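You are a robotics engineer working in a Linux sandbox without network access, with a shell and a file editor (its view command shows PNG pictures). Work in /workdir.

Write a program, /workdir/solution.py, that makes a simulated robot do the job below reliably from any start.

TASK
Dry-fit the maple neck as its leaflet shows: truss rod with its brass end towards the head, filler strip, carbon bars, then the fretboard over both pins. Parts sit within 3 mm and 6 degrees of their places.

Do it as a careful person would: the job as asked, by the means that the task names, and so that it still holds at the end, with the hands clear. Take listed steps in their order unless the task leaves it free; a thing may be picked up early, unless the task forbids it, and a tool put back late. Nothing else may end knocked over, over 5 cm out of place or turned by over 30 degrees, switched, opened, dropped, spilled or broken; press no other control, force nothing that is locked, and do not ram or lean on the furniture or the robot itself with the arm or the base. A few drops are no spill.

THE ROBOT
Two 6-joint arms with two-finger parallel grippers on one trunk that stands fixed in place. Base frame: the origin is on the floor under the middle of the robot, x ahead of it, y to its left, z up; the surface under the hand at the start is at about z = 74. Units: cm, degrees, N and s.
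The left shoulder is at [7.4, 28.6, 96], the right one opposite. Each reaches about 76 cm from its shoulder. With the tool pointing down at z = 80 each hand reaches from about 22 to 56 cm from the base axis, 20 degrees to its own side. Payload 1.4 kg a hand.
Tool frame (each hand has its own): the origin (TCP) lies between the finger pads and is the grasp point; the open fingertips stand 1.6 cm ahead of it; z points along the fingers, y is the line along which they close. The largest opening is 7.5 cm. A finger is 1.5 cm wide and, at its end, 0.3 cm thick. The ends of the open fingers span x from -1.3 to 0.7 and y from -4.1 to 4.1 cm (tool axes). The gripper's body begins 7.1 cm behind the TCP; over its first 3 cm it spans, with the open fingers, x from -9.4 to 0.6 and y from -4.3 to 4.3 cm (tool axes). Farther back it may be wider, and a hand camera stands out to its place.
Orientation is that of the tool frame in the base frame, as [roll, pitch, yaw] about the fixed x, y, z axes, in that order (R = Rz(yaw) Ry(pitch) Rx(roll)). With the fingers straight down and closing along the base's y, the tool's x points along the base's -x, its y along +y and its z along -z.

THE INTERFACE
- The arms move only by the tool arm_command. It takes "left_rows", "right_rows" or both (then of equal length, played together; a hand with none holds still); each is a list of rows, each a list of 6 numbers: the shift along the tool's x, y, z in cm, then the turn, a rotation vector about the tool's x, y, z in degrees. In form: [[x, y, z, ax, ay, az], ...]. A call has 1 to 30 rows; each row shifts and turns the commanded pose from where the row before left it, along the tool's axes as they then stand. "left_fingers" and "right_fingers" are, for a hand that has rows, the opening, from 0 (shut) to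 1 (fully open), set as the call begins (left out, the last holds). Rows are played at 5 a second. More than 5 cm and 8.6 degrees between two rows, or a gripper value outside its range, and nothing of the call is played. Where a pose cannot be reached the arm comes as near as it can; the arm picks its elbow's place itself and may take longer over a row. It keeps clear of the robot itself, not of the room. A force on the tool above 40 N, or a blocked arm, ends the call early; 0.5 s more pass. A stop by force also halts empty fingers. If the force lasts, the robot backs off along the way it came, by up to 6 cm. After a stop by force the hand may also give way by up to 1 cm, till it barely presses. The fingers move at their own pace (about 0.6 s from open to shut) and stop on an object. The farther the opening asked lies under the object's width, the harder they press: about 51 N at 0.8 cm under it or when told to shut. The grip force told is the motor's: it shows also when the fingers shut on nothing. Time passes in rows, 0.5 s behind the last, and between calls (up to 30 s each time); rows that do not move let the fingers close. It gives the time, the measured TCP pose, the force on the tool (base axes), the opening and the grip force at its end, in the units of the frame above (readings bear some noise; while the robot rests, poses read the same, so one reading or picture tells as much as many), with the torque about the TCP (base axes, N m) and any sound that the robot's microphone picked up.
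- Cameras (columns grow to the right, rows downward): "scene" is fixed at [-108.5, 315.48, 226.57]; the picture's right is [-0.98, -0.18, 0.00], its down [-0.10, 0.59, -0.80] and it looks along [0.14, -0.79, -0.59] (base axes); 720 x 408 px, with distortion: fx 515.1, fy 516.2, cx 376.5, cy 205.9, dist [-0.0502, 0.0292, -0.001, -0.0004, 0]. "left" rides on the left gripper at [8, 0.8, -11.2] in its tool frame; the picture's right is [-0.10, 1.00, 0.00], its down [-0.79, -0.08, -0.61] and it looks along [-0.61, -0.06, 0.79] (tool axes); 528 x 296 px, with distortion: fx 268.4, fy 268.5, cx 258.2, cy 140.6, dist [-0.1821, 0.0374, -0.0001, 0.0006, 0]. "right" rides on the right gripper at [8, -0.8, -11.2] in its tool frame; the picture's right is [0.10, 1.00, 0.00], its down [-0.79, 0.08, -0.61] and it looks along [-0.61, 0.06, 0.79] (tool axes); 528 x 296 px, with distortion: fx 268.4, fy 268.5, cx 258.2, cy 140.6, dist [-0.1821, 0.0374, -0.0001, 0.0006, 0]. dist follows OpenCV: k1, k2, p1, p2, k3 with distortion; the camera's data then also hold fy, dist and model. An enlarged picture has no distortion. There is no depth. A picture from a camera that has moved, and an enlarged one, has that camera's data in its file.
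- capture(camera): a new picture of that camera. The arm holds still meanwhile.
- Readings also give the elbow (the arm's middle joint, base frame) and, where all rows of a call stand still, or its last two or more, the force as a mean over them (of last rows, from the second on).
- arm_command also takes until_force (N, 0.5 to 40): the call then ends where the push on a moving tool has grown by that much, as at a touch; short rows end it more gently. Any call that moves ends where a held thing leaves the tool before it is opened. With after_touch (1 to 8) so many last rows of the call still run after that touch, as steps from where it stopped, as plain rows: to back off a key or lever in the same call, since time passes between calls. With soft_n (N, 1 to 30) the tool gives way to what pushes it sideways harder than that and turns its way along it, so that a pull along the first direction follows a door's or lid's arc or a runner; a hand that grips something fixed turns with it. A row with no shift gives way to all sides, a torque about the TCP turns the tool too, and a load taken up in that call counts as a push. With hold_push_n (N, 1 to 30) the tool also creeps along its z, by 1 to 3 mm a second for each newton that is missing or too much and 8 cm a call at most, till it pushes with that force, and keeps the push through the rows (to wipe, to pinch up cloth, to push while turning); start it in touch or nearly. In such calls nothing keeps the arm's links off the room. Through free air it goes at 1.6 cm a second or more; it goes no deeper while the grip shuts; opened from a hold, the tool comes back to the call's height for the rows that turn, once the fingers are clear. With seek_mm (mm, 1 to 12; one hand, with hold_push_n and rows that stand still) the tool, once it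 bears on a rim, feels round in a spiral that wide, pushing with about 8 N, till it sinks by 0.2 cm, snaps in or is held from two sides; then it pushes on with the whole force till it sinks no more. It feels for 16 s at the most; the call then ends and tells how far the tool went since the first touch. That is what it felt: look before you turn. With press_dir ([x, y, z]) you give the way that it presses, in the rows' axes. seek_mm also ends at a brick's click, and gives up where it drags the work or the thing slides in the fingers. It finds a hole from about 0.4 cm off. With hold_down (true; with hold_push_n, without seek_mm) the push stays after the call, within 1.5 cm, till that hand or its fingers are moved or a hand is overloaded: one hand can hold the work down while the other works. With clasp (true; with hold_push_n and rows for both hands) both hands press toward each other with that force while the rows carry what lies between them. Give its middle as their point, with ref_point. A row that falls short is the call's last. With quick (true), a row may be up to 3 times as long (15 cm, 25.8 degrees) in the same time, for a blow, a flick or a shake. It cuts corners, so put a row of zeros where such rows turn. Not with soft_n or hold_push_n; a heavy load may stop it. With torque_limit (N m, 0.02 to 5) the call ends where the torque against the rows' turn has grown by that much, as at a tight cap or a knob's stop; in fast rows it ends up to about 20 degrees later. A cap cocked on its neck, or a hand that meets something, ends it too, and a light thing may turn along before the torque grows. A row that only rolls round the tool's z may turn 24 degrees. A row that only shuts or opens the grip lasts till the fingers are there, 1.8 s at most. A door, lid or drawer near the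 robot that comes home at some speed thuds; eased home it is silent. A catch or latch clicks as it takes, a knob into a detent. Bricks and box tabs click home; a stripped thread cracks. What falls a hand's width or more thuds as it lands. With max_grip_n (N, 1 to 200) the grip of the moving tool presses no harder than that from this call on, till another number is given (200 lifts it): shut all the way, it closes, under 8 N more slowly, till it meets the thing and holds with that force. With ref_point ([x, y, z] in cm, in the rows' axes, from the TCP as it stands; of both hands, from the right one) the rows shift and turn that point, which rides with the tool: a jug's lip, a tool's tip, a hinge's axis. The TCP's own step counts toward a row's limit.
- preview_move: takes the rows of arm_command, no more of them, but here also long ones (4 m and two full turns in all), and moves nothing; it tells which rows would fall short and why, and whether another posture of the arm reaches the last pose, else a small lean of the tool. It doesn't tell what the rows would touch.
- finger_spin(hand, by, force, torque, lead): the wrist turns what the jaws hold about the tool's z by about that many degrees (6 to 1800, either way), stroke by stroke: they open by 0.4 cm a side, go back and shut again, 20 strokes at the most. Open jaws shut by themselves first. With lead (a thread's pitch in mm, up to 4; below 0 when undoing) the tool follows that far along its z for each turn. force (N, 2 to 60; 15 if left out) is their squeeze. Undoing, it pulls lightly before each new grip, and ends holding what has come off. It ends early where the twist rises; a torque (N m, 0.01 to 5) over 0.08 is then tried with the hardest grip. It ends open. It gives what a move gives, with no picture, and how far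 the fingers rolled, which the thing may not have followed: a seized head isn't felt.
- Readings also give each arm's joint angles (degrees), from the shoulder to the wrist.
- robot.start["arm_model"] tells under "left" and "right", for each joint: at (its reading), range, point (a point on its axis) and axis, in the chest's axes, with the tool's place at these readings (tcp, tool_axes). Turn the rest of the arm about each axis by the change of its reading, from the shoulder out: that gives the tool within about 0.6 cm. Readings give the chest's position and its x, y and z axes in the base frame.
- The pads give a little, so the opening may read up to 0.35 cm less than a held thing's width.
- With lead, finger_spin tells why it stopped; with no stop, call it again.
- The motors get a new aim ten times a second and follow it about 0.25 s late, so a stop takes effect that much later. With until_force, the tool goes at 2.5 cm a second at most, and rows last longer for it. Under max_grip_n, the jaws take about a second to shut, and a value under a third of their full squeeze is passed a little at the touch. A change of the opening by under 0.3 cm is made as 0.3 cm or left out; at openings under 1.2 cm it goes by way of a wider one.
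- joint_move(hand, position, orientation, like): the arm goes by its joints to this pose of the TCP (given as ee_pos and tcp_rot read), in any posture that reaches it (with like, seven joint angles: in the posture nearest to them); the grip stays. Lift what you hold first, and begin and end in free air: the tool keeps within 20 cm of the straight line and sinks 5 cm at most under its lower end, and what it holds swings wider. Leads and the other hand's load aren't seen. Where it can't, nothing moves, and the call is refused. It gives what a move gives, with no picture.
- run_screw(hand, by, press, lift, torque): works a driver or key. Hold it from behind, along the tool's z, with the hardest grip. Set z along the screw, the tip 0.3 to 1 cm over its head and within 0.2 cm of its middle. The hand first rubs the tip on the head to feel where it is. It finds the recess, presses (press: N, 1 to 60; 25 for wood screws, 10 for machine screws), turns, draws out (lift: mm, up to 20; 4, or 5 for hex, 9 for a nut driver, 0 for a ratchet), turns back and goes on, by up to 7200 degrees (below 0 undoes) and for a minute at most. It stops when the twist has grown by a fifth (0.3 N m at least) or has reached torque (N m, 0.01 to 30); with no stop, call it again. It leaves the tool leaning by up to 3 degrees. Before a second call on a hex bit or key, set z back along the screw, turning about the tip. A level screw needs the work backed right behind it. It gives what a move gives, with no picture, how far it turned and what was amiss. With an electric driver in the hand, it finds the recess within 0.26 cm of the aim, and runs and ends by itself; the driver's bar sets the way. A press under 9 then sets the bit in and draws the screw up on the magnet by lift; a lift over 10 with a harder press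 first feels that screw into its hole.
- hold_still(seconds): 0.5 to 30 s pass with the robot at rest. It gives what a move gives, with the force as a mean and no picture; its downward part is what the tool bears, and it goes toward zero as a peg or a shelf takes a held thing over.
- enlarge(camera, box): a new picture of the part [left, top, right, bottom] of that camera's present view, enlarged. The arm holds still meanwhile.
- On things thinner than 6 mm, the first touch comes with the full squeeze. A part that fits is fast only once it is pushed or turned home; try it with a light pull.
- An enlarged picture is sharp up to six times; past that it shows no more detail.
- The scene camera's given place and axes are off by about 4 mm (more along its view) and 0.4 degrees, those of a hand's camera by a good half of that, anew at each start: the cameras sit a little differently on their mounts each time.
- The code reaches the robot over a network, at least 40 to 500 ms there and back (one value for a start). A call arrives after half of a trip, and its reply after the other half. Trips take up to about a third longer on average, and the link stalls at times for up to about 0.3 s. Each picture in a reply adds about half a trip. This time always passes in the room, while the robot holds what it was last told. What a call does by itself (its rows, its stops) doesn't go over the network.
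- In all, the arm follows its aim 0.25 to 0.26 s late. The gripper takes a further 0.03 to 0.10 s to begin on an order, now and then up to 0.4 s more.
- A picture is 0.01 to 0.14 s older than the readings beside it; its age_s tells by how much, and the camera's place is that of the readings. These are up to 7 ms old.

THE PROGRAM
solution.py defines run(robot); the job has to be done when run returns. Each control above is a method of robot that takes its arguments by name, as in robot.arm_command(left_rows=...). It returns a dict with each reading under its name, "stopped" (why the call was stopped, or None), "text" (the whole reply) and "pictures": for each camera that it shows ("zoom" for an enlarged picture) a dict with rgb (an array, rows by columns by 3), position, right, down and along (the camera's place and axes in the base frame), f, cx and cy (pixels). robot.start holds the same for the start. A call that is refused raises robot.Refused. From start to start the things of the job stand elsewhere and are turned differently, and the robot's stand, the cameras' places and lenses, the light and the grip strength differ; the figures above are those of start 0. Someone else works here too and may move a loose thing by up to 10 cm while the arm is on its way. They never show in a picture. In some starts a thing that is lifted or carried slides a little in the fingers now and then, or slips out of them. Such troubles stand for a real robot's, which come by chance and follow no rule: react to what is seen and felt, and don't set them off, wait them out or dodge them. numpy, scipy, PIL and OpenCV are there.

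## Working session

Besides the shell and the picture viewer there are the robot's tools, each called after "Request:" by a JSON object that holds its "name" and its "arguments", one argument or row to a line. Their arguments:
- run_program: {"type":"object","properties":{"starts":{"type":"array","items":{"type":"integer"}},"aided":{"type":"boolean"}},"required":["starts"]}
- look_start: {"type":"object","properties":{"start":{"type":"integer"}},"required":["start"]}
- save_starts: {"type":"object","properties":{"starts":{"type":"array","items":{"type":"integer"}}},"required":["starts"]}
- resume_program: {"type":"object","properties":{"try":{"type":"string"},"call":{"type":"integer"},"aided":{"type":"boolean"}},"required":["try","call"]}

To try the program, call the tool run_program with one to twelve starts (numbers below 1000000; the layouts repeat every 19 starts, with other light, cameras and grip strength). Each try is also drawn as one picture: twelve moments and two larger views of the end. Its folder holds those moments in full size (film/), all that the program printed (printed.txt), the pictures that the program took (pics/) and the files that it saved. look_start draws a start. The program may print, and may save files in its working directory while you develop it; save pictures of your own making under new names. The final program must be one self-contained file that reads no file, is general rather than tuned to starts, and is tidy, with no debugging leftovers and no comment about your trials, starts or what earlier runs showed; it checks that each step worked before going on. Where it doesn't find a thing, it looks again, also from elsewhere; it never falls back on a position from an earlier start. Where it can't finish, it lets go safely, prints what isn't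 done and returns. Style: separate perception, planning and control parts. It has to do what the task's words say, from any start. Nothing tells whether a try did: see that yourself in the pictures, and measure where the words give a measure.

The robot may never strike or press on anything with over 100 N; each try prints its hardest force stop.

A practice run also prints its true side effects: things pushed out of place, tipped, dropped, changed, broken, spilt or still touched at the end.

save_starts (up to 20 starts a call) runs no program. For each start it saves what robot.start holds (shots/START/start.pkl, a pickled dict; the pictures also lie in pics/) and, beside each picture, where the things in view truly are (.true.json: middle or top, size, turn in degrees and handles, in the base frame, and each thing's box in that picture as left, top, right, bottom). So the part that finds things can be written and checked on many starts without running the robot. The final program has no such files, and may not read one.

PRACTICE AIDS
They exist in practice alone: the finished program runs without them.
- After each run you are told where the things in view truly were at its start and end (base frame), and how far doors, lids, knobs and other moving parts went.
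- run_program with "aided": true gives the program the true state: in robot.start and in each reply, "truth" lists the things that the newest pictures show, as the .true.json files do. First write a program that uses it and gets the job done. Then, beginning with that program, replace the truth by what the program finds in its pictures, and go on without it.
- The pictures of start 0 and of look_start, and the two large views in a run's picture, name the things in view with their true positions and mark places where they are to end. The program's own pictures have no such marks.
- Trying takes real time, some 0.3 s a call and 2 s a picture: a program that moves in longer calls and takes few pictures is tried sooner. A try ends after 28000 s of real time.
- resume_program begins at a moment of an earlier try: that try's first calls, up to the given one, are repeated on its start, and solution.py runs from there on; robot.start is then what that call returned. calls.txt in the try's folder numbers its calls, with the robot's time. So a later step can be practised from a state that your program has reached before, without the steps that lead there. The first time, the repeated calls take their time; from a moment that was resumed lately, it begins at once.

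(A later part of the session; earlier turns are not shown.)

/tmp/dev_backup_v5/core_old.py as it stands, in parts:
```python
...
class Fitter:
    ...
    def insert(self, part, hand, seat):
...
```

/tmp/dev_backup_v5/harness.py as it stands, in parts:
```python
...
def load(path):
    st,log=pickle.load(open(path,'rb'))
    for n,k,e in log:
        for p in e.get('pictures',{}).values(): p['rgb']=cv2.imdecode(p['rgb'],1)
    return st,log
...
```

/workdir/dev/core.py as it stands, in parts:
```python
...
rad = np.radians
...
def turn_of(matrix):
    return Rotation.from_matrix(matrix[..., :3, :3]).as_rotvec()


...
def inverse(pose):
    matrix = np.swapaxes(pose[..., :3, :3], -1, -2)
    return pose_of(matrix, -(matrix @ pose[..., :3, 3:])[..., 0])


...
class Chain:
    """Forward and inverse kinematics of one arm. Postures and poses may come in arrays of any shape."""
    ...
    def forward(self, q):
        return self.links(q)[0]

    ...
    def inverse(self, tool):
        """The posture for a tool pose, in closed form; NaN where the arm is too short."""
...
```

Request:
{"name": "run_program", "arguments": {
  "starts": [300,301,302,303,304,305,306,307,308,309,310,311]
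}}

```text
start 300: the program ran to its end; ended at 417 s after 326 calls; force stops 0; side effects: none; picture: runs/064_start300/film.png
truly, at the start (base frame, cm): truss rod middle [31.9, -14.9, 75.7], turned -86.0 degrees; mahogany filler strip middle [25.9, -15.3, 75.5], turned -86.0 degrees; carbon bar middle [28.9, -15.2, 75.7], turned -86.0 degrees; carbon bar middle [34.9, -15.6, 75.7], turned -86.0 degrees; slotted fretboard middle [54.6, -18.1, 75.5], turned -88.0 degrees; strip rest middle [30.4, -14.7, 74.7], turned -86.0 degrees; tuner bushing middle [26.5, 25.5, 75.6], turned -5.0 degrees; tuner bushing middle [26.5, 28.7, 75.6], turned -22.0 degrees; fretboard rest middle [54.6, -18.1, 74.6], turned -88.0 degrees; tuner bushing middle [26.5, 31.9, 75.6], turned -39.0 degrees; bushing block middle [26.5, 33.5, 74.8], turned -90.0 degrees; slotted bone nut middle [31.8, 33.5, 74.5], turned -86.0 degrees; tuner bushing middle [26.5, 35.1, 75.6], turned -56.0 degrees
truly, at the end (base frame, cm): slotted fretboard middle [44.0, -10.1, 77.7], turned -90.0 degrees; bushing block middle [26.5, 33.5, 74.8], turned -90.0 degrees; strip rest middle [30.1, -14.7, 74.7], turned -86.0 degrees; fretboard rest middle [54.6, -18.1, 74.6], turned -88.0 degrees; neck rest middle [54.0, 52.6, 75.0], turned -90.0 degrees; fretted mahogany neck middle [54.0, 53.4, 77.3], turned -90.0 degrees

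start 301: the program ran to its end; ended at 572 s after 349 calls; force stops 0; side effects: none; picture: runs/064_start301/film.png
truly, at the start (base frame, cm): truss rod middle [36.8, -11.9, 75.7], turned -93.0 degrees; mahogany filler strip middle [30.8, -11.5, 75.5], turned -93.0 degrees; carbon bar middle [33.8, -11.8, 75.7], turned -93.0 degrees; carbon bar middle [39.8, -13.0, 75.7], turned -93.0 degrees; slotted fretboard middle [60.1, -13.4, 75.5], turned -92.0 degrees; strip rest middle [35.3, -11.5, 74.7], turned -93.0 degrees; tuner bushing middle [31.5, 30.5, 75.6], turned -5.0 degrees; tuner bushing middle [31.5, 33.7, 75.6], turned -22.0 degrees; tuner bushing middle [31.5, 36.9, 75.6], turned -39.0 degrees; fretboard rest middle [60.1, -13.4, 74.6], turned -92.0 degrees; bushing block middle [31.5, 38.5, 74.8], turned -90.0 degrees; tuner bushing middle [31.5, 40.1, 75.6], turned -56.0 degrees; slotted bone nut middle [36.8, 38.5, 74.5], turned -86.0 degrees; tuner bushing middle [31.5, 43.3, 75.6], turned -73.0 degrees
truly, at the end (base frame, cm): truss rod middle [49.0, -6.1, 76.3], turned -90.0 degrees; slotted fretboard middle [49.0, -5.0, 77.7], turned -90.0 degrees; bushing block middle [31.5, 38.5, 74.8], turned -90.0 degrees; strip rest middle [35.0, -11.5, 74.7], turned -94.0 degrees; fretboard rest middle [60.0, -13.4, 74.6], turned -92.0 degrees

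start 302: the program ran to its end; ended at 502 s after 400 calls; force stops 0; side effects: none; picture: runs/064_start302/film.png
truly, at the start (base frame, cm): truss rod middle [41.5, -9.5, 75.7], turned -88.0 degrees; mahogany filler strip middle [35.5, -9.6, 75.5], turned -88.0 degrees; carbon bar middle [38.5, -9.6, 75.7], turned -88.0 degrees; carbon bar middle [44.5, -10.2, 75.7], turned -88.0 degrees; slotted fretboard middle [64.7, -0.4, 75.5], turned -90.0 degrees; strip rest middle [40.0, -9.2, 74.7], turned -88.0 degrees; tuner bushing middle [36.5, 35.5, 75.6], turned -5.0 degrees; tuner bushing middle [36.5, 38.7, 75.6], turned -22.0 degrees; tuner bushing middle [36.5, 41.9, 75.6], turned -39.0 degrees; bushing block middle [36.5, 43.5, 74.8], turned -90.0 degrees; fretboard rest middle [64.7, -0.4, 74.6], turned -90.0 degrees; tuner bushing middle [36.5, 45.1, 75.6], turned -56.0 degrees; slotted bone nut middle [41.8, 43.5, 74.5], turned -86.0 degrees; tuner bushing middle [36.5, 48.3, 75.6], turned -73.0 degrees
truly, at the end (base frame, cm): slotted fretboard middle [54.0, 0.0, 77.7], turned -90.0 degrees; bushing block middle [36.5, 43.5, 74.8], turned -90.0 degrees; strip rest middle [39.2, -9.3, 74.7], turned -88.0 degrees

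start 303: the program ran to its end; ended at 567 s after 471 calls; force stops 0; side effects: none; picture: runs/064_start303/film.png
truly, at the start (base frame, cm): truss rod middle [39.9, -10.4, 75.7], turned -86.0 degrees; mahogany filler strip middle [33.9, -10.8, 75.5], turned -86.0 degrees; carbon bar middle [36.9, -10.7, 75.7], turned -86.0 degrees; carbon bar middle [42.9, -11.0, 75.7], turned -86.0 degrees; slotted fretboard middle [65.9, -14.7, 75.5], turned -87.0 degrees; strip rest middle [38.3, -10.1, 74.7], turned -86.0 degrees; tuner bushing middle [36.5, 25.5, 75.6], turned -5.0 degrees; tuner bushing middle [36.5, 28.7, 75.6], turned -22.0 degrees; tuner bushing middle [36.5, 31.9, 75.6], turned -39.0 degrees; bushing block middle [36.5, 33.5, 74.8], turned -90.0 degrees; tuner bushing middle [36.5, 35.1, 75.6], turned -56.0 degrees; slotted bone nut middle [41.8, 33.5, 74.5], turned -86.0 degrees; tuner bushing middle [36.5, 38.3, 75.6], turned -73.0 degrees; tuner bushing middle [36.5, 41.5, 75.6], turned -90.0 degrees; fretboard rest middle [65.9, -14.7, 74.6], turned -87.0 degrees
truly, at the end (base frame, cm): slotted fretboard middle [54.0, -10.0, 77.7], turned -90.0 degrees; tuner bushing middle [36.5, 25.5, 75.6], turned -5.0 degrees; bushing block middle [36.5, 33.5, 74.8], turned -90.0 degrees; slotted bone nut middle [41.8, 33.5, 74.5], turned -86.0 degrees; strip rest middle [38.1, -10.1, 74.7], turned -86.0 degrees

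start 304: the program ran to its end; ended at 465 s after 361 calls; force stops 0; side effects: none; picture: runs/064_start304/film.png
truly, at the start (base frame, cm): truss rod middle [30.7, -10.5, 75.7], turned -96.0 degrees; mahogany filler strip middle [24.7, -9.8, 75.5], turned -96.0 degrees; carbon bar middle [27.7, -10.3, 75.7], turned -96.0 degrees; carbon bar middle [33.6, -11.7, 75.7], turned -96.0 degrees; slotted fretboard middle [56.1, 0.8, 75.5], turned -87.0 degrees; strip rest middle [29.2, -10.0, 74.7], turned -96.0 degrees; fretboard rest middle [56.1, 0.8, 74.6], turned -87.0 degrees; tuner bushing middle [26.5, 35.5, 75.6], turned -5.0 degrees; tuner bushing middle [26.5, 38.7, 75.6], turned -22.0 degrees; tuner bushing middle [26.5, 41.9, 75.6], turned -39.0 degrees; bushing block middle [26.5, 43.5, 74.8], turned -90.0 degrees
truly, at the end (base frame, cm): slotted fretboard middle [44.0, 0.0, 77.7], turned -90.0 degrees; bushing block middle [26.5, 43.5, 74.8], turned -90.0 degrees; strip rest middle [28.9, -10.0, 74.7], turned -96.0 degrees; fretboard rest middle [56.0, 0.7, 74.6], turned -87.0 degrees

start 305: the program ran to its end; ended at 502 s after 325 calls; force stops 0; side effects: none; picture: runs/064_start305/film.png
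truly, at the start (base frame, cm): truss rod middle [31.2, -19.8, 75.7], turned -137.0 degrees; mahogany filler strip middle [27.1, -15.4, 75.5], turned -137.0 degrees; carbon bar middle [29.1, -17.7, 75.7], turned -137.0 degrees; carbon bar middle [32.6, -22.6, 75.7], turned -137.0 degrees; slotted fretboard middle [44.4, -41.7, 75.5], turned -135.0 degrees; strip rest middle [30.4, -18.5, 74.7], turned -137.0 degrees; tuner bushing middle [50.9, 6.4, 75.6], turned -50.0 degrees; fretboard rest middle [44.4, -41.7, 74.6], turned -135.0 degrees; tuner bushing middle [53.2, 8.6, 75.6], turned -67.0 degrees; tuner bushing middle [55.4, 10.9, 75.6], turned -84.0 degrees; bushing block middle [56.6, 12.0, 74.8], turned -135.0 degrees; tuner bushing middle [57.7, 13.2, 75.6], turned -101.0 degrees; neck leaflet middle [57.5, -50.6, 87.3], turned -134.0 degrees; slotted bone nut middle [60.3, 8.3, 74.5], turned -131.0 degrees; tuner bushing middle [60.0, 15.4, 75.6], turned -118.0 degrees; tuner bushing middle [62.2, 17.7, 75.6], turned -135.0 degrees
truly, at the end (base frame, cm): slotted fretboard middle [38.2, -31.2, 77.7], turned -135.0 degrees; strip rest middle [30.4, -18.5, 74.7], turned -136.0 degrees; fretboard rest middle [44.4, -41.7, 74.6], turned -135.0 degrees; tuner bushing middle [50.9, 6.4, 75.6], turned -50.0 degrees; tuner bushing middle [53.2, 8.6, 75.6], turned -67.0 degrees; neck leaflet middle [57.5, -50.6, 87.3], turned -134.0 degrees; tuner bushing middle [55.4, 10.9, 75.6], turned -84.0 degrees; tuner bushing middle [57.7, 13.2, 75.6], turned -101.0 degrees; bushing block middle [56.6, 12.0, 74.8], turned -135.0 degrees; tuner bushing middle [60.0, 15.4, 75.6], turned -118.0 degrees; tuner bushing middle [62.2, 17.7, 75.6], turned -135.0 degrees

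start 306: the program ran to its end; ended at 450 s after 376 calls; force stops 0; side effects: none; picture: runs/064_start306/film.png
truly, at the start (base frame, cm): truss rod middle [35.5, -12.4, 75.7], turned -91.0 degrees; mahogany filler strip middle [29.5, -12.2, 75.5], turned -91.0 degrees; carbon bar middle [32.5, -12.4, 75.7], turned -91.0 degrees; carbon bar middle [38.5, -13.2, 75.7], turned -91.0 degrees; slotted fretboard middle [59.7, -13.9, 75.5], turned -92.0 degrees; strip rest middle [34.0, -12.0, 74.7], turned -91.0 degrees; tuner bushing middle [31.5, 25.5, 75.6], turned -5.0 degrees; fretboard rest middle [59.7, -13.9, 74.6], turned -92.0 degrees; tuner bushing middle [31.5, 28.7, 75.6], turned -22.0 degrees; tuner bushing middle [31.5, 31.9, 75.6], turned -39.0 degrees; bushing block middle [31.5, 33.5, 74.8], turned -90.0 degrees; tuner bushing middle [31.5, 35.1, 75.6], turned -56.0 degrees; slotted bone nut middle [36.8, 33.5, 74.5], turned -86.0 degrees; tuner bushing middle [31.5, 38.3, 75.6], turned -73.0 degrees; neck leaflet middle [76.4, -13.0, 87.3], turned -94.0 degrees
truly, at the end (base frame, cm): slotted fretboard middle [49.0, -10.1, 77.7], turned -90.0 degrees; bushing block middle [31.5, 33.5, 74.8], turned -90.0 degrees; strip rest middle [33.7, -12.0, 74.7], turned -91.0 degrees; gold tuner middle [33.7, 59.8, 76.0], turned -78.0 degrees; fretboard rest middle [59.7, -13.9, 74.6], turned -92.0 degrees; gold tuner middle [33.6, 65.8, 76.0], turned -87.0 degrees

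start 307: the program ran to its end; ended at 548 s after 495 calls; force stops 0; side effects: none; picture: runs/064_start307/film.png
truly, at the start (base frame, cm): truss rod middle [34.9, -8.9, 75.7], turned -95.0 degrees; mahogany filler strip middle [29.0, -8.3, 75.5], turned -95.0 degrees; carbon bar middle [32.0, -8.7, 75.7], turned -95.0 degrees; carbon bar middle [37.8, -10.1, 75.7], turned -95.0 degrees; slotted fretboard middle [59.4, -8.1, 75.5], turned -90.0 degrees; strip rest middle [33.5, -8.4, 74.7], turned -95.0 degrees; tuner bushing middle [31.5, 30.5, 75.6], turned -5.0 degrees; tuner bushing middle [31.5, 33.7, 75.6], turned -22.0 degrees; tuner bushing middle [31.5, 36.9, 75.6], turned -39.0 degrees; bushing block middle [31.5, 38.5, 74.8], turned -90.0 degrees; tuner bushing middle [31.5, 40.1, 75.6], turned -56.0 degrees; slotted bone nut middle [36.8, 38.5, 74.5], turned -86.0 degrees; fretboard rest middle [59.4, -8.1, 74.6], turned -90.0 degrees
truly, at the end (base frame, cm): slotted fretboard middle [49.0, -5.0, 77.7], turned -90.0 degrees; bushing block middle [31.5, 38.5, 74.8], turned -90.0 degrees; strip rest middle [33.0, -8.4, 74.7], turned -95.0 degrees; fretboard rest middle [59.3, -8.1, 74.6], turned -90.0 degrees

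start 308: the program ran to its end; ended at 420 s after 306 calls; force stops 0; side effects: none; picture: runs/064_start308/film.png
truly, at the start (base frame, cm): truss rod middle [39.5, -3.1, 75.7], turned -40.0 degrees; mahogany filler strip middle [35.6, -7.7, 75.5], turned -40.0 degrees; carbon bar middle [37.6, -5.5, 75.7], turned -40.0 degrees; carbon bar middle [42.0, -1.4, 75.7], turned -40.0 degrees; slotted fretboard middle [46.4, 25.9, 75.5], turned -48.0 degrees; strip rest middle [38.2, -4.1, 74.7], turned -40.0 degrees; fretboard rest middle [46.4, 25.9, 74.6], turned -48.0 degrees; neck leaflet middle [61.3, 33.3, 87.3], turned -44.0 degrees
truly, at the end (base frame, cm): slotted fretboard middle [38.2, 17.0, 77.7], turned -45.0 degrees; fretboard rest middle [46.4, 25.8, 74.6], turned -48.0 degrees; strip rest middle [38.2, -4.1, 74.7], turned -40.0 degrees; neck leaflet middle [61.3, 33.3, 87.3], turned -44.0 degrees; bushing block middle [-5.0, 35.4, 74.8], turned -45.0 degrees

start 309: the program ran to its end; ended at 646 s after 485 calls; force stops 0; side effects: none; picture: runs/064_start309/film.png
truly, at the start (base frame, cm): truss rod middle [40.7, -17.2, 75.7], turned -83.0 degrees; mahogany filler strip middle [34.7, -17.9, 75.5], turned -83.0 degrees; carbon bar middle [37.7, -17.6, 75.7], turned -83.0 degrees; carbon bar middle [43.8, -17.6, 75.7], turned -83.0 degrees; slotted fretboard middle [65.0, -15.0, 75.5], turned -91.0 degrees; strip rest middle [39.2, -17.0, 74.7], turned -83.0 degrees; tuner bushing middle [36.5, 25.5, 75.6], turned -5.0 degrees; tuner bushing middle [36.5, 28.7, 75.6], turned -22.0 degrees; tuner bushing middle [36.5, 31.9, 75.6], turned -39.0 degrees; bushing block middle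 [36.5, 33.5, 74.8], turned -90.0 degrees; tuner bushing middle [36.5, 35.1, 75.6], turned -56.0 degrees; slotted bone nut middle [41.8, 33.5, 74.5], turned -86.0 degrees; tuner bushing middle [36.5, 38.3, 75.6], turned -73.0 degrees; fretboard rest middle [65.0, -15.0, 74.6], turned -91.0 degrees
truly, at the end (base frame, cm): slotted fretboard middle [54.0, -10.0, 77.7], turned -90.0 degrees; tuner bushing middle [36.5, 25.5, 75.6], turned -5.0 degrees; bushing block middle [36.5, 33.5, 74.8], turned -90.0 degrees; strip rest middle [39.2, -17.0, 74.7], turned -83.0 degrees; slotted bone nut middle [41.8, 33.5, 74.5], turned -86.0 degrees

start 310: the program ran to its end; ended at 530 s after 318 calls; force stops 0; side effects: none; picture: runs/064_start310/film.png
truly, at the start (base frame, cm): truss rod middle [41.4, 0.8, 75.7], turned -40.0 degrees; mahogany filler strip middle [37.6, -3.8, 75.5], turned -40.0 degrees; carbon bar middle [39.6, -1.5, 75.7], turned -40.0 degrees; carbon bar middle [44.0, 2.6, 75.7], turned -40.0 degrees; slotted fretboard middle [53.3, 23.5, 75.5], turned -45.0 degrees; fretboard rest middle [53.3, 23.5, 74.6], turned -45.0 degrees; strip rest middle [40.2, -0.1, 74.7], turned -40.0 degrees; neck leaflet middle [61.7, 38.8, 87.3], turned -46.0 degrees; bushing block middle [2.1, 35.4, 74.8], turned -45.0 degrees
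truly, at the end (base frame, cm): slotted fretboard middle [45.2, 17.0, 77.7], turned -45.0 degrees; bushing block middle [2.1, 35.4, 74.8], turned -45.0 degrees; fretboard rest middle [53.3, 23.5, 74.6], turned -45.0 degrees; strip rest middle [40.2, -0.1, 74.7], turned -40.0 degrees; neck leaflet middle [61.7, 38.8, 87.3], turned -46.0 degrees

start 311: the program ran to its end; ended at 531 s after 375 calls; force stops 0; side effects: none; picture: runs/064_start311/film.png
truly, at the start (base frame, cm): truss rod middle [40.5, 3.9, 75.7], turned -51.0 degrees; mahogany filler strip middle [35.9, 0.1, 75.5], turned -51.0 degrees; carbon bar middle [38.3, 2.0, 75.7], turned -51.0 degrees; carbon bar middle [43.4, 5.2, 75.7], turned -51.0 degrees; slotted fretboard middle [56.4, 21.9, 75.5], turned -45.0 degrees; strip rest middle [39.2, 3.2, 74.7], turned -51.0 degrees; fretboard rest middle [56.4, 21.9, 74.6], turned -45.0 degrees; bushing block middle [2.1, 35.4, 74.8], turned -45.0 degrees
truly, at the end (base frame, cm): slotted fretboard middle [45.3, 17.0, 77.7], turned -45.0 degrees; bushing block middle [2.1, 35.4, 74.8], turned -45.0 degrees; strip rest middle [39.1, 3.2, 74.7], turned -51.0 degrees; fretboard rest middle [56.4, 21.9, 74.6], turned -45.0 degrees; neck leaflet middle [63.7, 39.3, 87.3], turned -44.0 degrees; gold tuner middle [-7.0, 47.4, 76.0], turned -45.0 degrees
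```

```bash
cd /workdir; wc -c runs/064_*/printed.txt; ls runs/064_start300; head -12 runs/064_start300/calls.txt | cut -c1-220; python3 - <<'E'
import glob,re
for d in sorted(glob.glob('/workdir/runs/064_start*')):
    L=[l.split() for l in open(d+'/calls.txt') if l[0].isdigit()]
    s=''.join({'arm_command':'a','capture':'c','enlarge':'e','joint_move':'J'}.get(l[3],'?') for l in L)
    print(d[-3:],s.count('J'),[(m.start(),m.group()) for m in re.finditer('aaa+(ca?)?(ac)?cea?ce',s)])
E
```

```text
0 runs/064_start300/printed.txt
0 runs/064_start301/printed.txt
0 runs/064_start302/printed.txt
0 runs/064_start303/printed.txt
0 runs/064_start304/printed.txt
0 runs/064_start305/printed.txt
0 runs/064_start306/printed.txt
0 runs/064_start307/printed.txt
0 runs/064_start308/printed.txt
0 runs/064_start309/printed.txt
0 runs/064_start310/printed.txt
0 runs/064_start311/printed.txt
0 total
calls.txt
film
film.png
pics
printed.txt
solution.py
1 2.5 s arm_command
2 2.6 s enlarge
3 2.8 s capture
4 4.9 s arm_command
5 5.0 s enlarge
6 5.2 s capture
7 9.6 s enlarge
8 9.9 s enlarge
9 12.5 s arm_command
10 12.6 s capture
11 15.1 s arm_command
12 15.2 s capture
300 0 [(61, 'aaaacaceace'), (124, 'aaaaaceace'), (177, 'aaaaaceace'), (233, 'aaaaaceace'), (314, 'aaaacceace')]
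301 0 [(76, 'aaaacaceace'), (134, 'aaaaaceace'), (191, 'aaaaaceace'), (254, 'aaaaaceace'), (337, 'aaaacceace')]
302 0 [(69, 'aaaacaceace'), (138, 'aaaaaceace'), (203, 'aaaaaceace'), (256, 'aaaaaceace'), (330, 'aaaacceace'), (388, 'aaaacceace')]
303 0 [(66, 'aaaacaceace'), (173, 'aaaaaceace'), (271, 'aaaaaceace'), (341, 'aaaaaceace'), (411, 'aaaacceace'), (459, 'aaaacceace')]
304 1 [(52, 'aaaacaceace'), (161, 'aaaaaceace'), (222, 'aaaaaceace'), (282, 'aaaaaceace'), (349, 'aaaacceace')]
305 0 [(54, 'aaaacaceace'), (116, 'aaaaaceace'), (168, 'aaaaaceace'), (224, 'aaaaaceace'), (313, 'aaaacceace')]
306 1 [(64, 'aaaacaceace'), (121, 'aaaaaceace'), (178, 'aaaaaceace'), (236, 'aaaaaceace'), (364, 'aaaacceace')]
307 1 [(67, 'aaaacaceace'), (139, 'aaaaaceace'), (170, 'aaaceace'), (234, 'aaaaaceace'), (292, 'aaaaaceace'), (417, 'aaaacceace'), (483, 'aaaacceace')]
308 0 [(55, 'aaaacaceace'), (119, 'aaaaaceace'), (171, 'aaaaaceace'), (235, 'aaaaaceace'), (294, 'aaaacceace')]
309 8 [(58, 'aaaacaceace'), (133, 'aaaaaceace'), (201, 'aaaaaceace'), (266, 'aaaaaceace'), (416, 'aaaacceace'), (473, 'aaaacceace')]
310 0 [(73, 'aaaacaceace'), (139, 'aaaaaceace'), (197, 'aaaaaceace'), (245, 'aaaaaceace'), (306, 'aaaacceace')]
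311 0 [(55, 'aaaacaceace'), (204, 'aaaaaceace'), (256, 'aaaaaceace'), (304, 'aaaaaceace'), (363, 'aaaacceace')]
```

```bash
cd /workdir; cat > dev/ends.py <<'E'
import sys,re,glob,cv2,numpy as np
rows=[]
for d in sorted(glob.glob(f'/workdir/runs/{sys.argv[1]}_start*'))[int(sys.argv[2]):int(sys.argv[3])]:
    L=[l.split() for l in open(d+'/calls.txt') if l[0].isdigit()]
    s=''.join({'arm_command':'a','capture':'c','enlarge':'e','joint_move':'J'}.get(l[3],'?') for l in L)
    P=[p for p in sorted(glob.glob(d+'/pics/*.png')) if '/000_' not in p]
    idx=[i for i,c in enumerate(s) if c in 'ce']; assert len(P)==len(idx),(len(P),len(idx)); pic=dict(zip(idx,P))
    rod=list(re.finditer('aaaca(ca)?ceace',s))[0]; bar=list(re.finditer('aaaaaceace',s))[-1]
    ims=[]
    for m in (rod,bar):
        for i in range(m.start(),m.end()):
            if s[i]=='e':
                im=cv2.resize(cv2.imread(pic[i]),(480,270),interpolation=cv2.INTER_AREA); cv2.putText(im,f'{d[-3:]} #{i+1}',(4,18),0,.6,(0,255,255),2); ims.append(im)
    rows.append(np.hstack(ims))
cv2.imwrite('/workdir/v/'+sys.argv[4],np.vstack(rows))
E
python3 dev/ends.py 064 0 4 e1.png; python3 dev/ends.py 064 4 8 e2.png; python3 dev/ends.py 064 8 12 e3.png
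for s in 304 306 307 309; do echo == $s; grep -B1 joint_move runs/064_start$s/calls.txt | cut -c1-200; done
```

```text
== 304
84 108.5 s arm_command
85 109.4 s joint_move
== 306
292 325.7 s arm_command
293 326.5 s joint_move
== 307
138 139.6 s arm_command
139 140.4 s joint_move
== 309
325 424.0 s arm_command
326 425.0 s joint_move
--
372 500.9 s arm_command
373 501.9 s joint_move
374 503.6 s arm_command
375 504.6 s joint_move
376 506.1 s arm_command
377 507.2 s joint_move
378 508.8 s arm_command
379 509.8 s joint_move
380 511.4 s arm_command
381 512.4 s joint_move
382 514.1 s arm_command
383 515.1 s joint_move
384 516.7 s arm_command
385 517.9 s joint_move
```

View /workdir/v/e1.png

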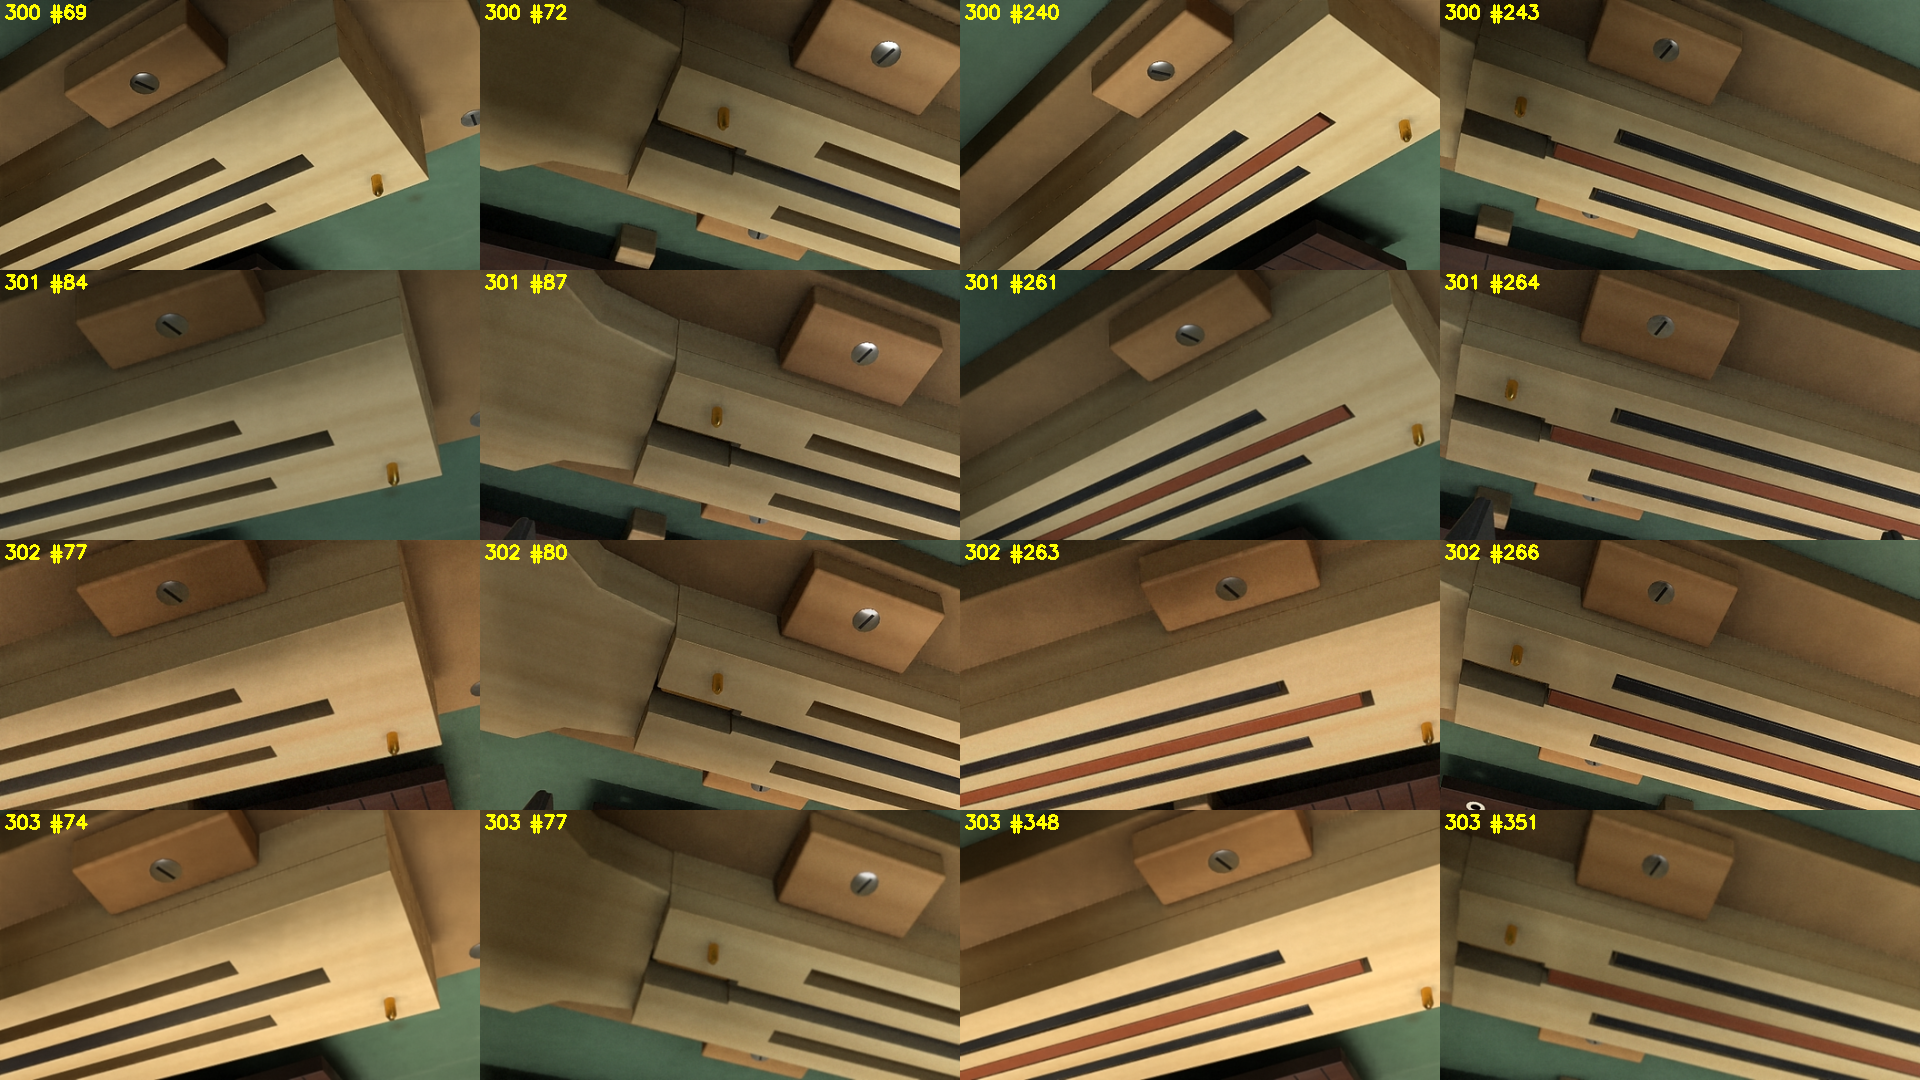

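View /workdir/v/e2.png

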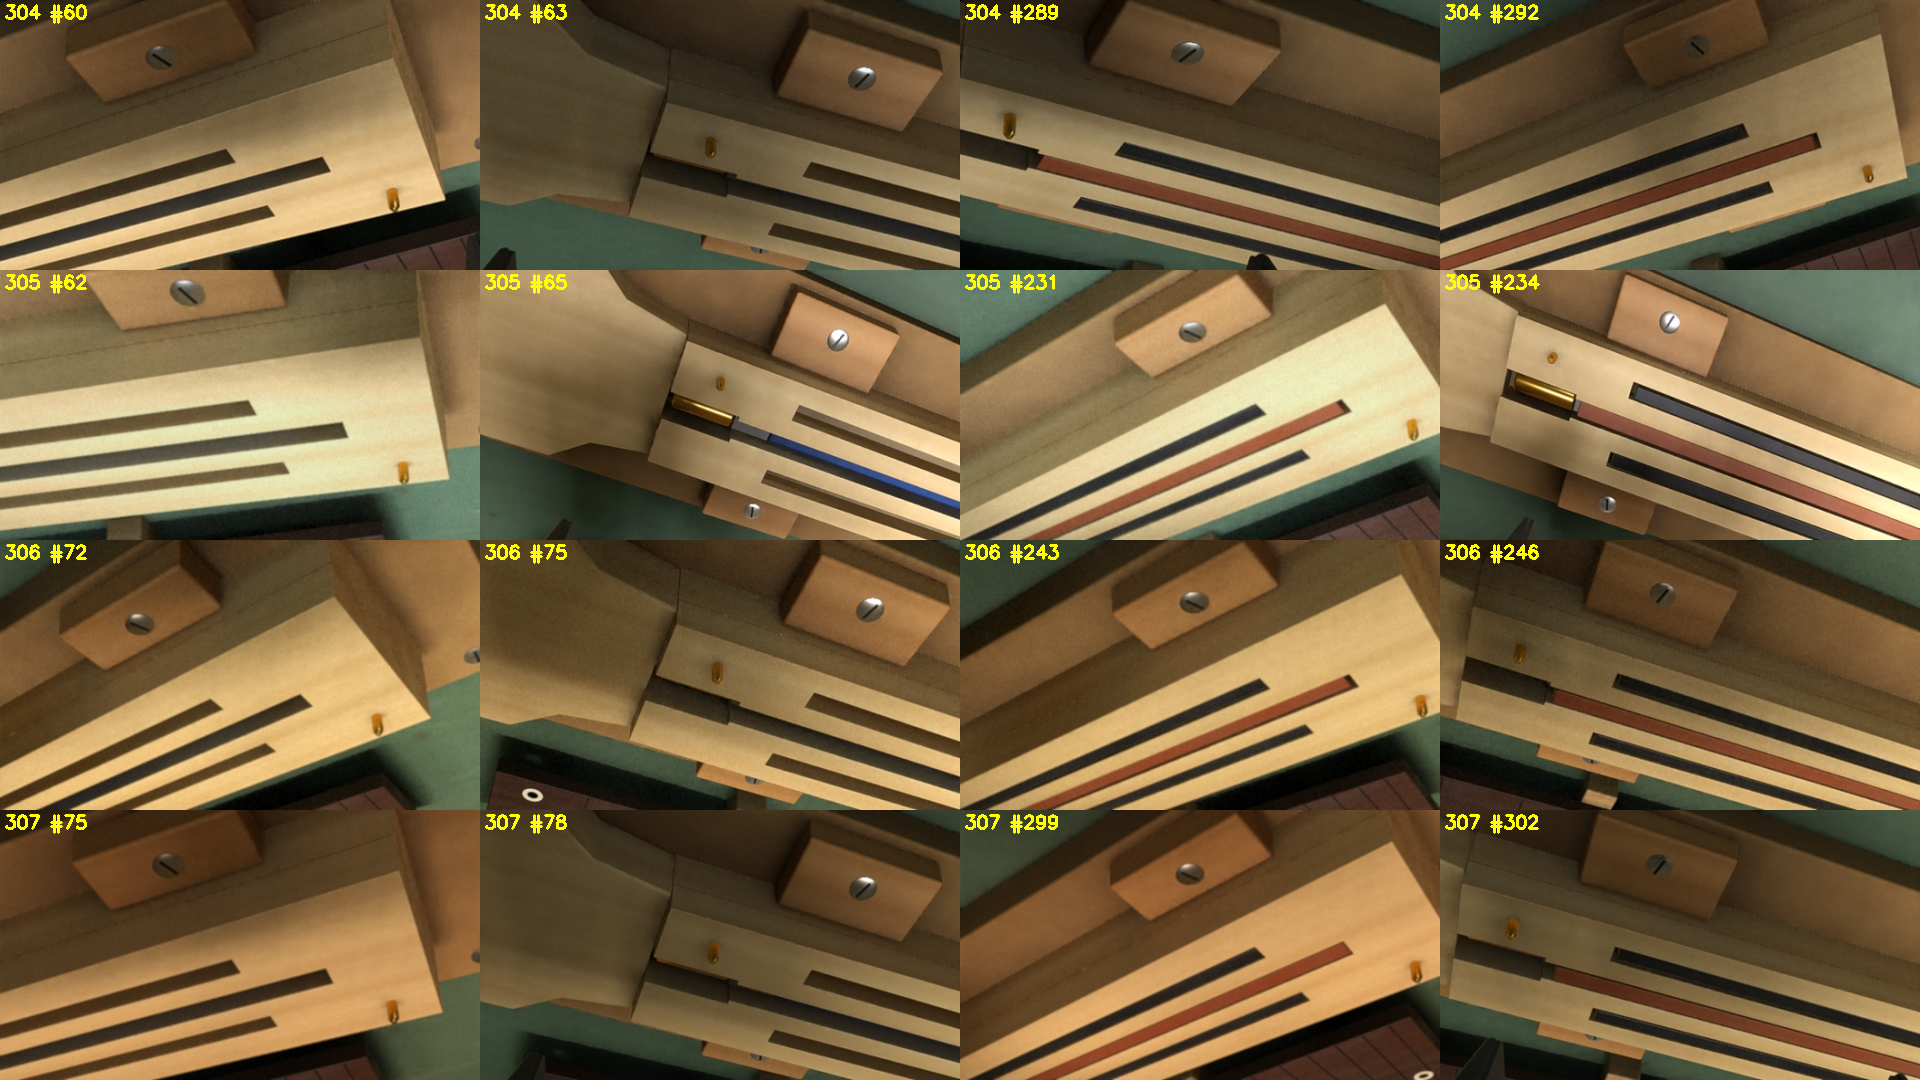

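View /workdir/v/e3.png

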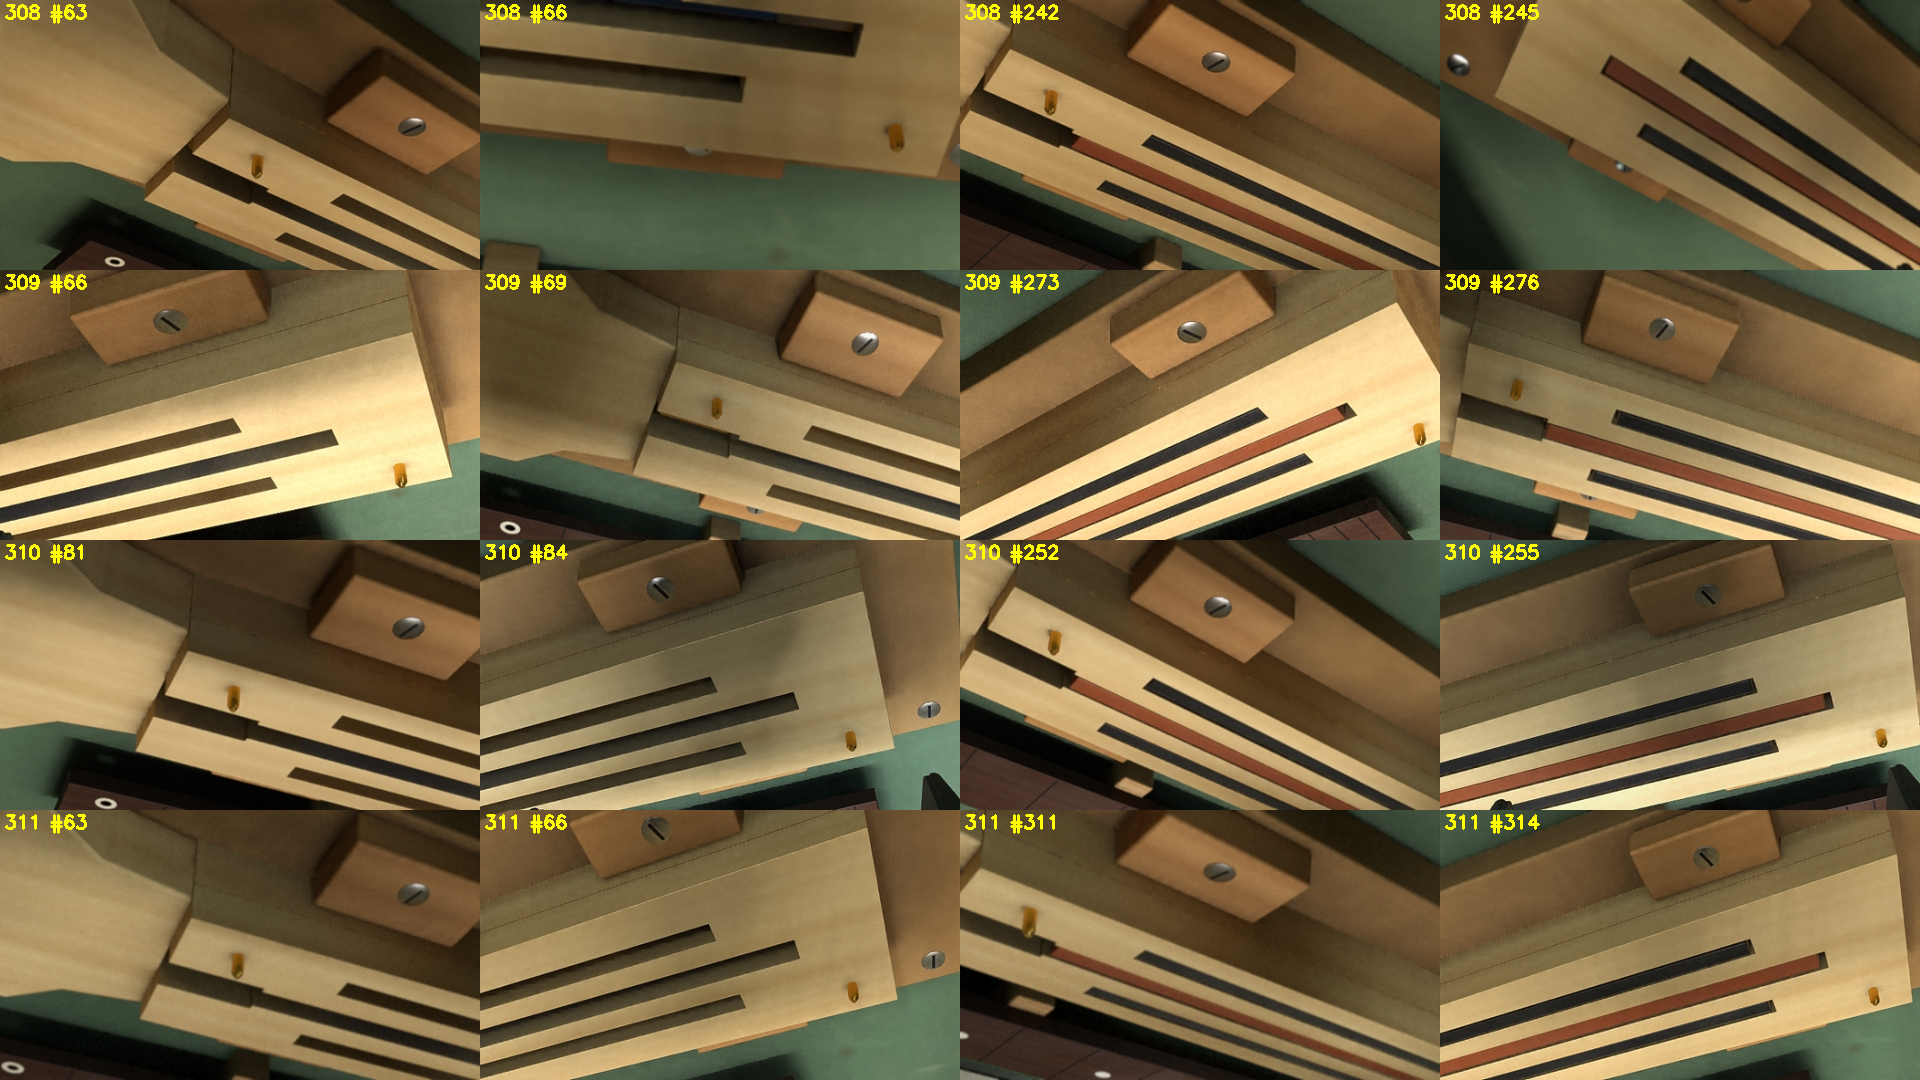

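```bash
cd /workdir; cp solution.py dev/final_v3.txt; sed -n '315,395p' runs/064_start309/calls.txt | tr '\n' ';' | sed 's/arm_command/a/g; s/ s / /g'; tail -3 runs/064_start309/calls.txt; cat > solution.py <<'E'
def run(robot):
    print(robot.start["text"])
E
```

```text
315 409.5 a;316 409.8 enlarge;317 412.6 a;318 412.9 enlarge;319 415.7 a;320 415.9 enlarge;321 418.7 a;322 419.0 enlarge;323 420.8 a;324 421.0 enlarge;325 424.0 a;326 425.0 joint_move;327 426.6 a;328 429.4 a;329 434.2 a;330 438.7 a;331 443.2 a;332 443.6 capture;333 447.3 a;334 447.6 capture;335 451.8 a;336 452.1 capture;337 452.6 enlarge;338 453.1 enlarge;339 455.1 a;340 455.4 capture;341 455.9 enlarge;342 456.4 enlarge;343 461.6 a;344 461.9 capture;345 462.3 enlarge;346 462.8 enlarge;347 465.9 a;348 466.2 capture;349 466.6 enlarge;350 470.7 a;351 471.0 capture;352 471.4 enlarge;353 475.2 a;354 476.8 a;355 477.1 capture;356 477.6 capture;357 478.0 enlarge;358 481.0 a;359 481.3 enlarge;360 483.9 a;361 484.2 enlarge;362 487.0 a;363 487.2 enlarge;364 489.0 a;365 489.3 enlarge;366 492.4 a;367 492.6 enlarge;368 493.1 capture;369 493.6 capture;370 494.1 enlarge;371 498.7 a;372 500.9 a;373 501.9 joint_move;374 503.6 a;375 504.6 joint_move;376 506.1 a;377 507.2 joint_move;378 508.8 a;379 509.8 joint_move;380 511.4 a;381 512.4 joint_move;382 514.1 a;383 515.1 joint_move;384 516.7 a;385 517.9 joint_move;386 519.6 a;387 523.5 a;388 523.7 capture;389 524.2 capture;390 524.7 enlarge;391 527.3 a;392 527.6 enlarge;393 528.1 enlarge;394 528.6 capture;395 529.1 capture;483 639.3 s enlarge
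484 642.6 s arm_command
485 645.9 s arm_command
```

Request:
{"name": "resume_program", "arguments": {
  "try": "064_start309",
  "call": 374
}}

```text
start 309: the program ran to its end; ended at 504 s after 0 calls; force stops 0; side effects: core board is still touched; picture: runs/065_start309/film.png
truly, at the start (base frame, cm): truss rod middle [40.7, -17.2, 75.7], turned -83.0 degrees; mahogany filler strip middle [34.7, -17.9, 75.5], turned -83.0 degrees; carbon bar middle [37.7, -17.6, 75.7], turned -83.0 degrees; carbon bar middle [43.8, -17.6, 75.7], turned -83.0 degrees; slotted fretboard middle [65.0, -15.0, 75.5], turned -91.0 degrees; strip rest middle [39.2, -17.0, 74.7], turned -83.0 degrees; tuner bushing middle [36.5, 25.5, 75.6], turned -5.0 degrees; tuner bushing middle [36.5, 28.7, 75.6], turned -22.0 degrees; tuner bushing middle [36.5, 31.9, 75.6], turned -39.0 degrees; bushing block middle [36.5, 33.5, 74.8], turned -90.0 degrees; tuner bushing middle [36.5, 35.1, 75.6], turned -56.0 degrees; slotted bone nut middle [41.8, 33.5, 74.5], turned -86.0 degrees; tuner bushing middle [36.5, 38.3, 75.6], turned -73.0 degrees; fretboard rest middle [65.0, -15.0, 74.6], turned -91.0 degrees
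truly, at the end (base frame, cm): truss rod middle [54.0, -11.1, 76.3], turned -90.0 degrees; mahogany filler strip middle [54.0, -10.1, 77.1], turned -90.0 degrees; carbon bar middle [55.4, -9.9, 76.9], turned -90.0 degrees; carbon bar middle [52.7, -9.9, 76.9], turned -90.0 degrees; slotted fretboard middle [56.5, -12.0, 83.8], turned -84.0 degrees; fretboard rest middle [65.0, -15.0, 74.6], turned -94.0 degrees; strip rest middle [39.2, -17.0, 74.7], turned -83.0 degrees; tuner bushing middle [36.5, 28.7, 75.6], turned -22.0 degrees; tuner bushing middle [36.5, 25.5, 75.6], turned -5.0 degrees; tuner bushing middle [36.5, 31.9, 75.6], turned -39.0 degrees; neck leaflet middle [80.8, -14.6, 87.3], turned -90.0 degrees; tuner bushing middle [36.5, 35.1, 75.6], turned -56.0 degrees; bushing block middle [36.5, 33.5, 74.8], turned -90.0 degrees; tuner bushing middle [36.5, 38.3, 75.6], turned -73.0 degrees; tuner bushing middle [36.5, 41.5, 75.6], turned -90.0 degrees; slotted bone nut middle [41.8, 33.5, 74.5], turned -86.0 degrees
clock: 503.6
left_ee_pos: [26.88, 28.16, 97.17]
left_tcp_rot: [178.2, -1.5, 179.9]
left_ft_force: [2.4, -0.6, 0.7]
left_torque: [-0.05, -0.02, -0.04]
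left_finger_gap: 7.5
left_finger_force: 0.0
left_joint angles: [5.3, -2.5, 0.0, 109.3, 74.9, 91.6, 5.1]
left_elbow: [6.92, 29.89, 122.41]
right_ee_pos: [56.34, -11.59, 84.27]
right_tcp_rot: [-158.8, 37.4, -77.0]
right_ft_force: [6.2, -0.4, -0.7]
right_torque: [-0.21, -0.26, 0.84]
right_finger_gap: 5.25
right_finger_force: 51.6
right_joint angles: [13.8, 44.1, 0.0, 80.8, 28.6, 55.9, -73.6]
right_elbow: [25.79, -25.1, 114.99]
right joints allow a turn about the tool's z of: [190.0, -50.0]
chest position: [0.01, 0.0, 96.0]
chest axes: [[1.0, 0.0, -0.0001], [0.0, 1.0, 0.0], [0.0001, 0.0, 1.0]]
```

```bash
cd /workdir; grep -l "held back" runs/0[45]*/log.txt runs/06*/log.txt | head -20; cat > solution.py <<'E'
import sys; sys.path.insert(0,'/workdir/dev')
import numpy as np, pickle
from core import *
def run(robot):
    st=pickle.load(open('/workdir/runs/063_start5/rec.pkl','rb'))[0]
    ch=Chain(st,'right'); r=robot.start
    def show(t,r,c=None):
        q=np.array(r['right_joint angles'])[Chain.MOVING]
        print(t,r['right_ee_pos'],q,'' if c is None else (q-np.degrees(c)).round(1),r['right_ft_force'],r['right_torque'],r.get('stopped')); return rad(q)
    q=show('start',r)
    r=robot.joint_move(hand='right',position=r['right_ee_pos'],orientation=r['right_tcp_rot'],like=r['right_joint angles']); show('jm',r,q); print(r['text'][:200])
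    c=q.copy()
    for j,d in ((4,5),(4,-10),(4,5),(5,5),(5,-10),(5,5),(3,-5),(3,5),(0,3),(0,-3)):
        e=c.copy(); e[j]+=rad(d); P=ch.forward(np.r_[np.linspace(c,e,4),[e]]); s=inverse(P[:-1])@P[1:]
        r=robot.arm_command(right_rows=np.c_[s[:,:3,3],np.degrees(turn_of(s))].tolist()); c=e; show((j,d),r,c)
E
```

```text
runs/051_start0/log.txt
```

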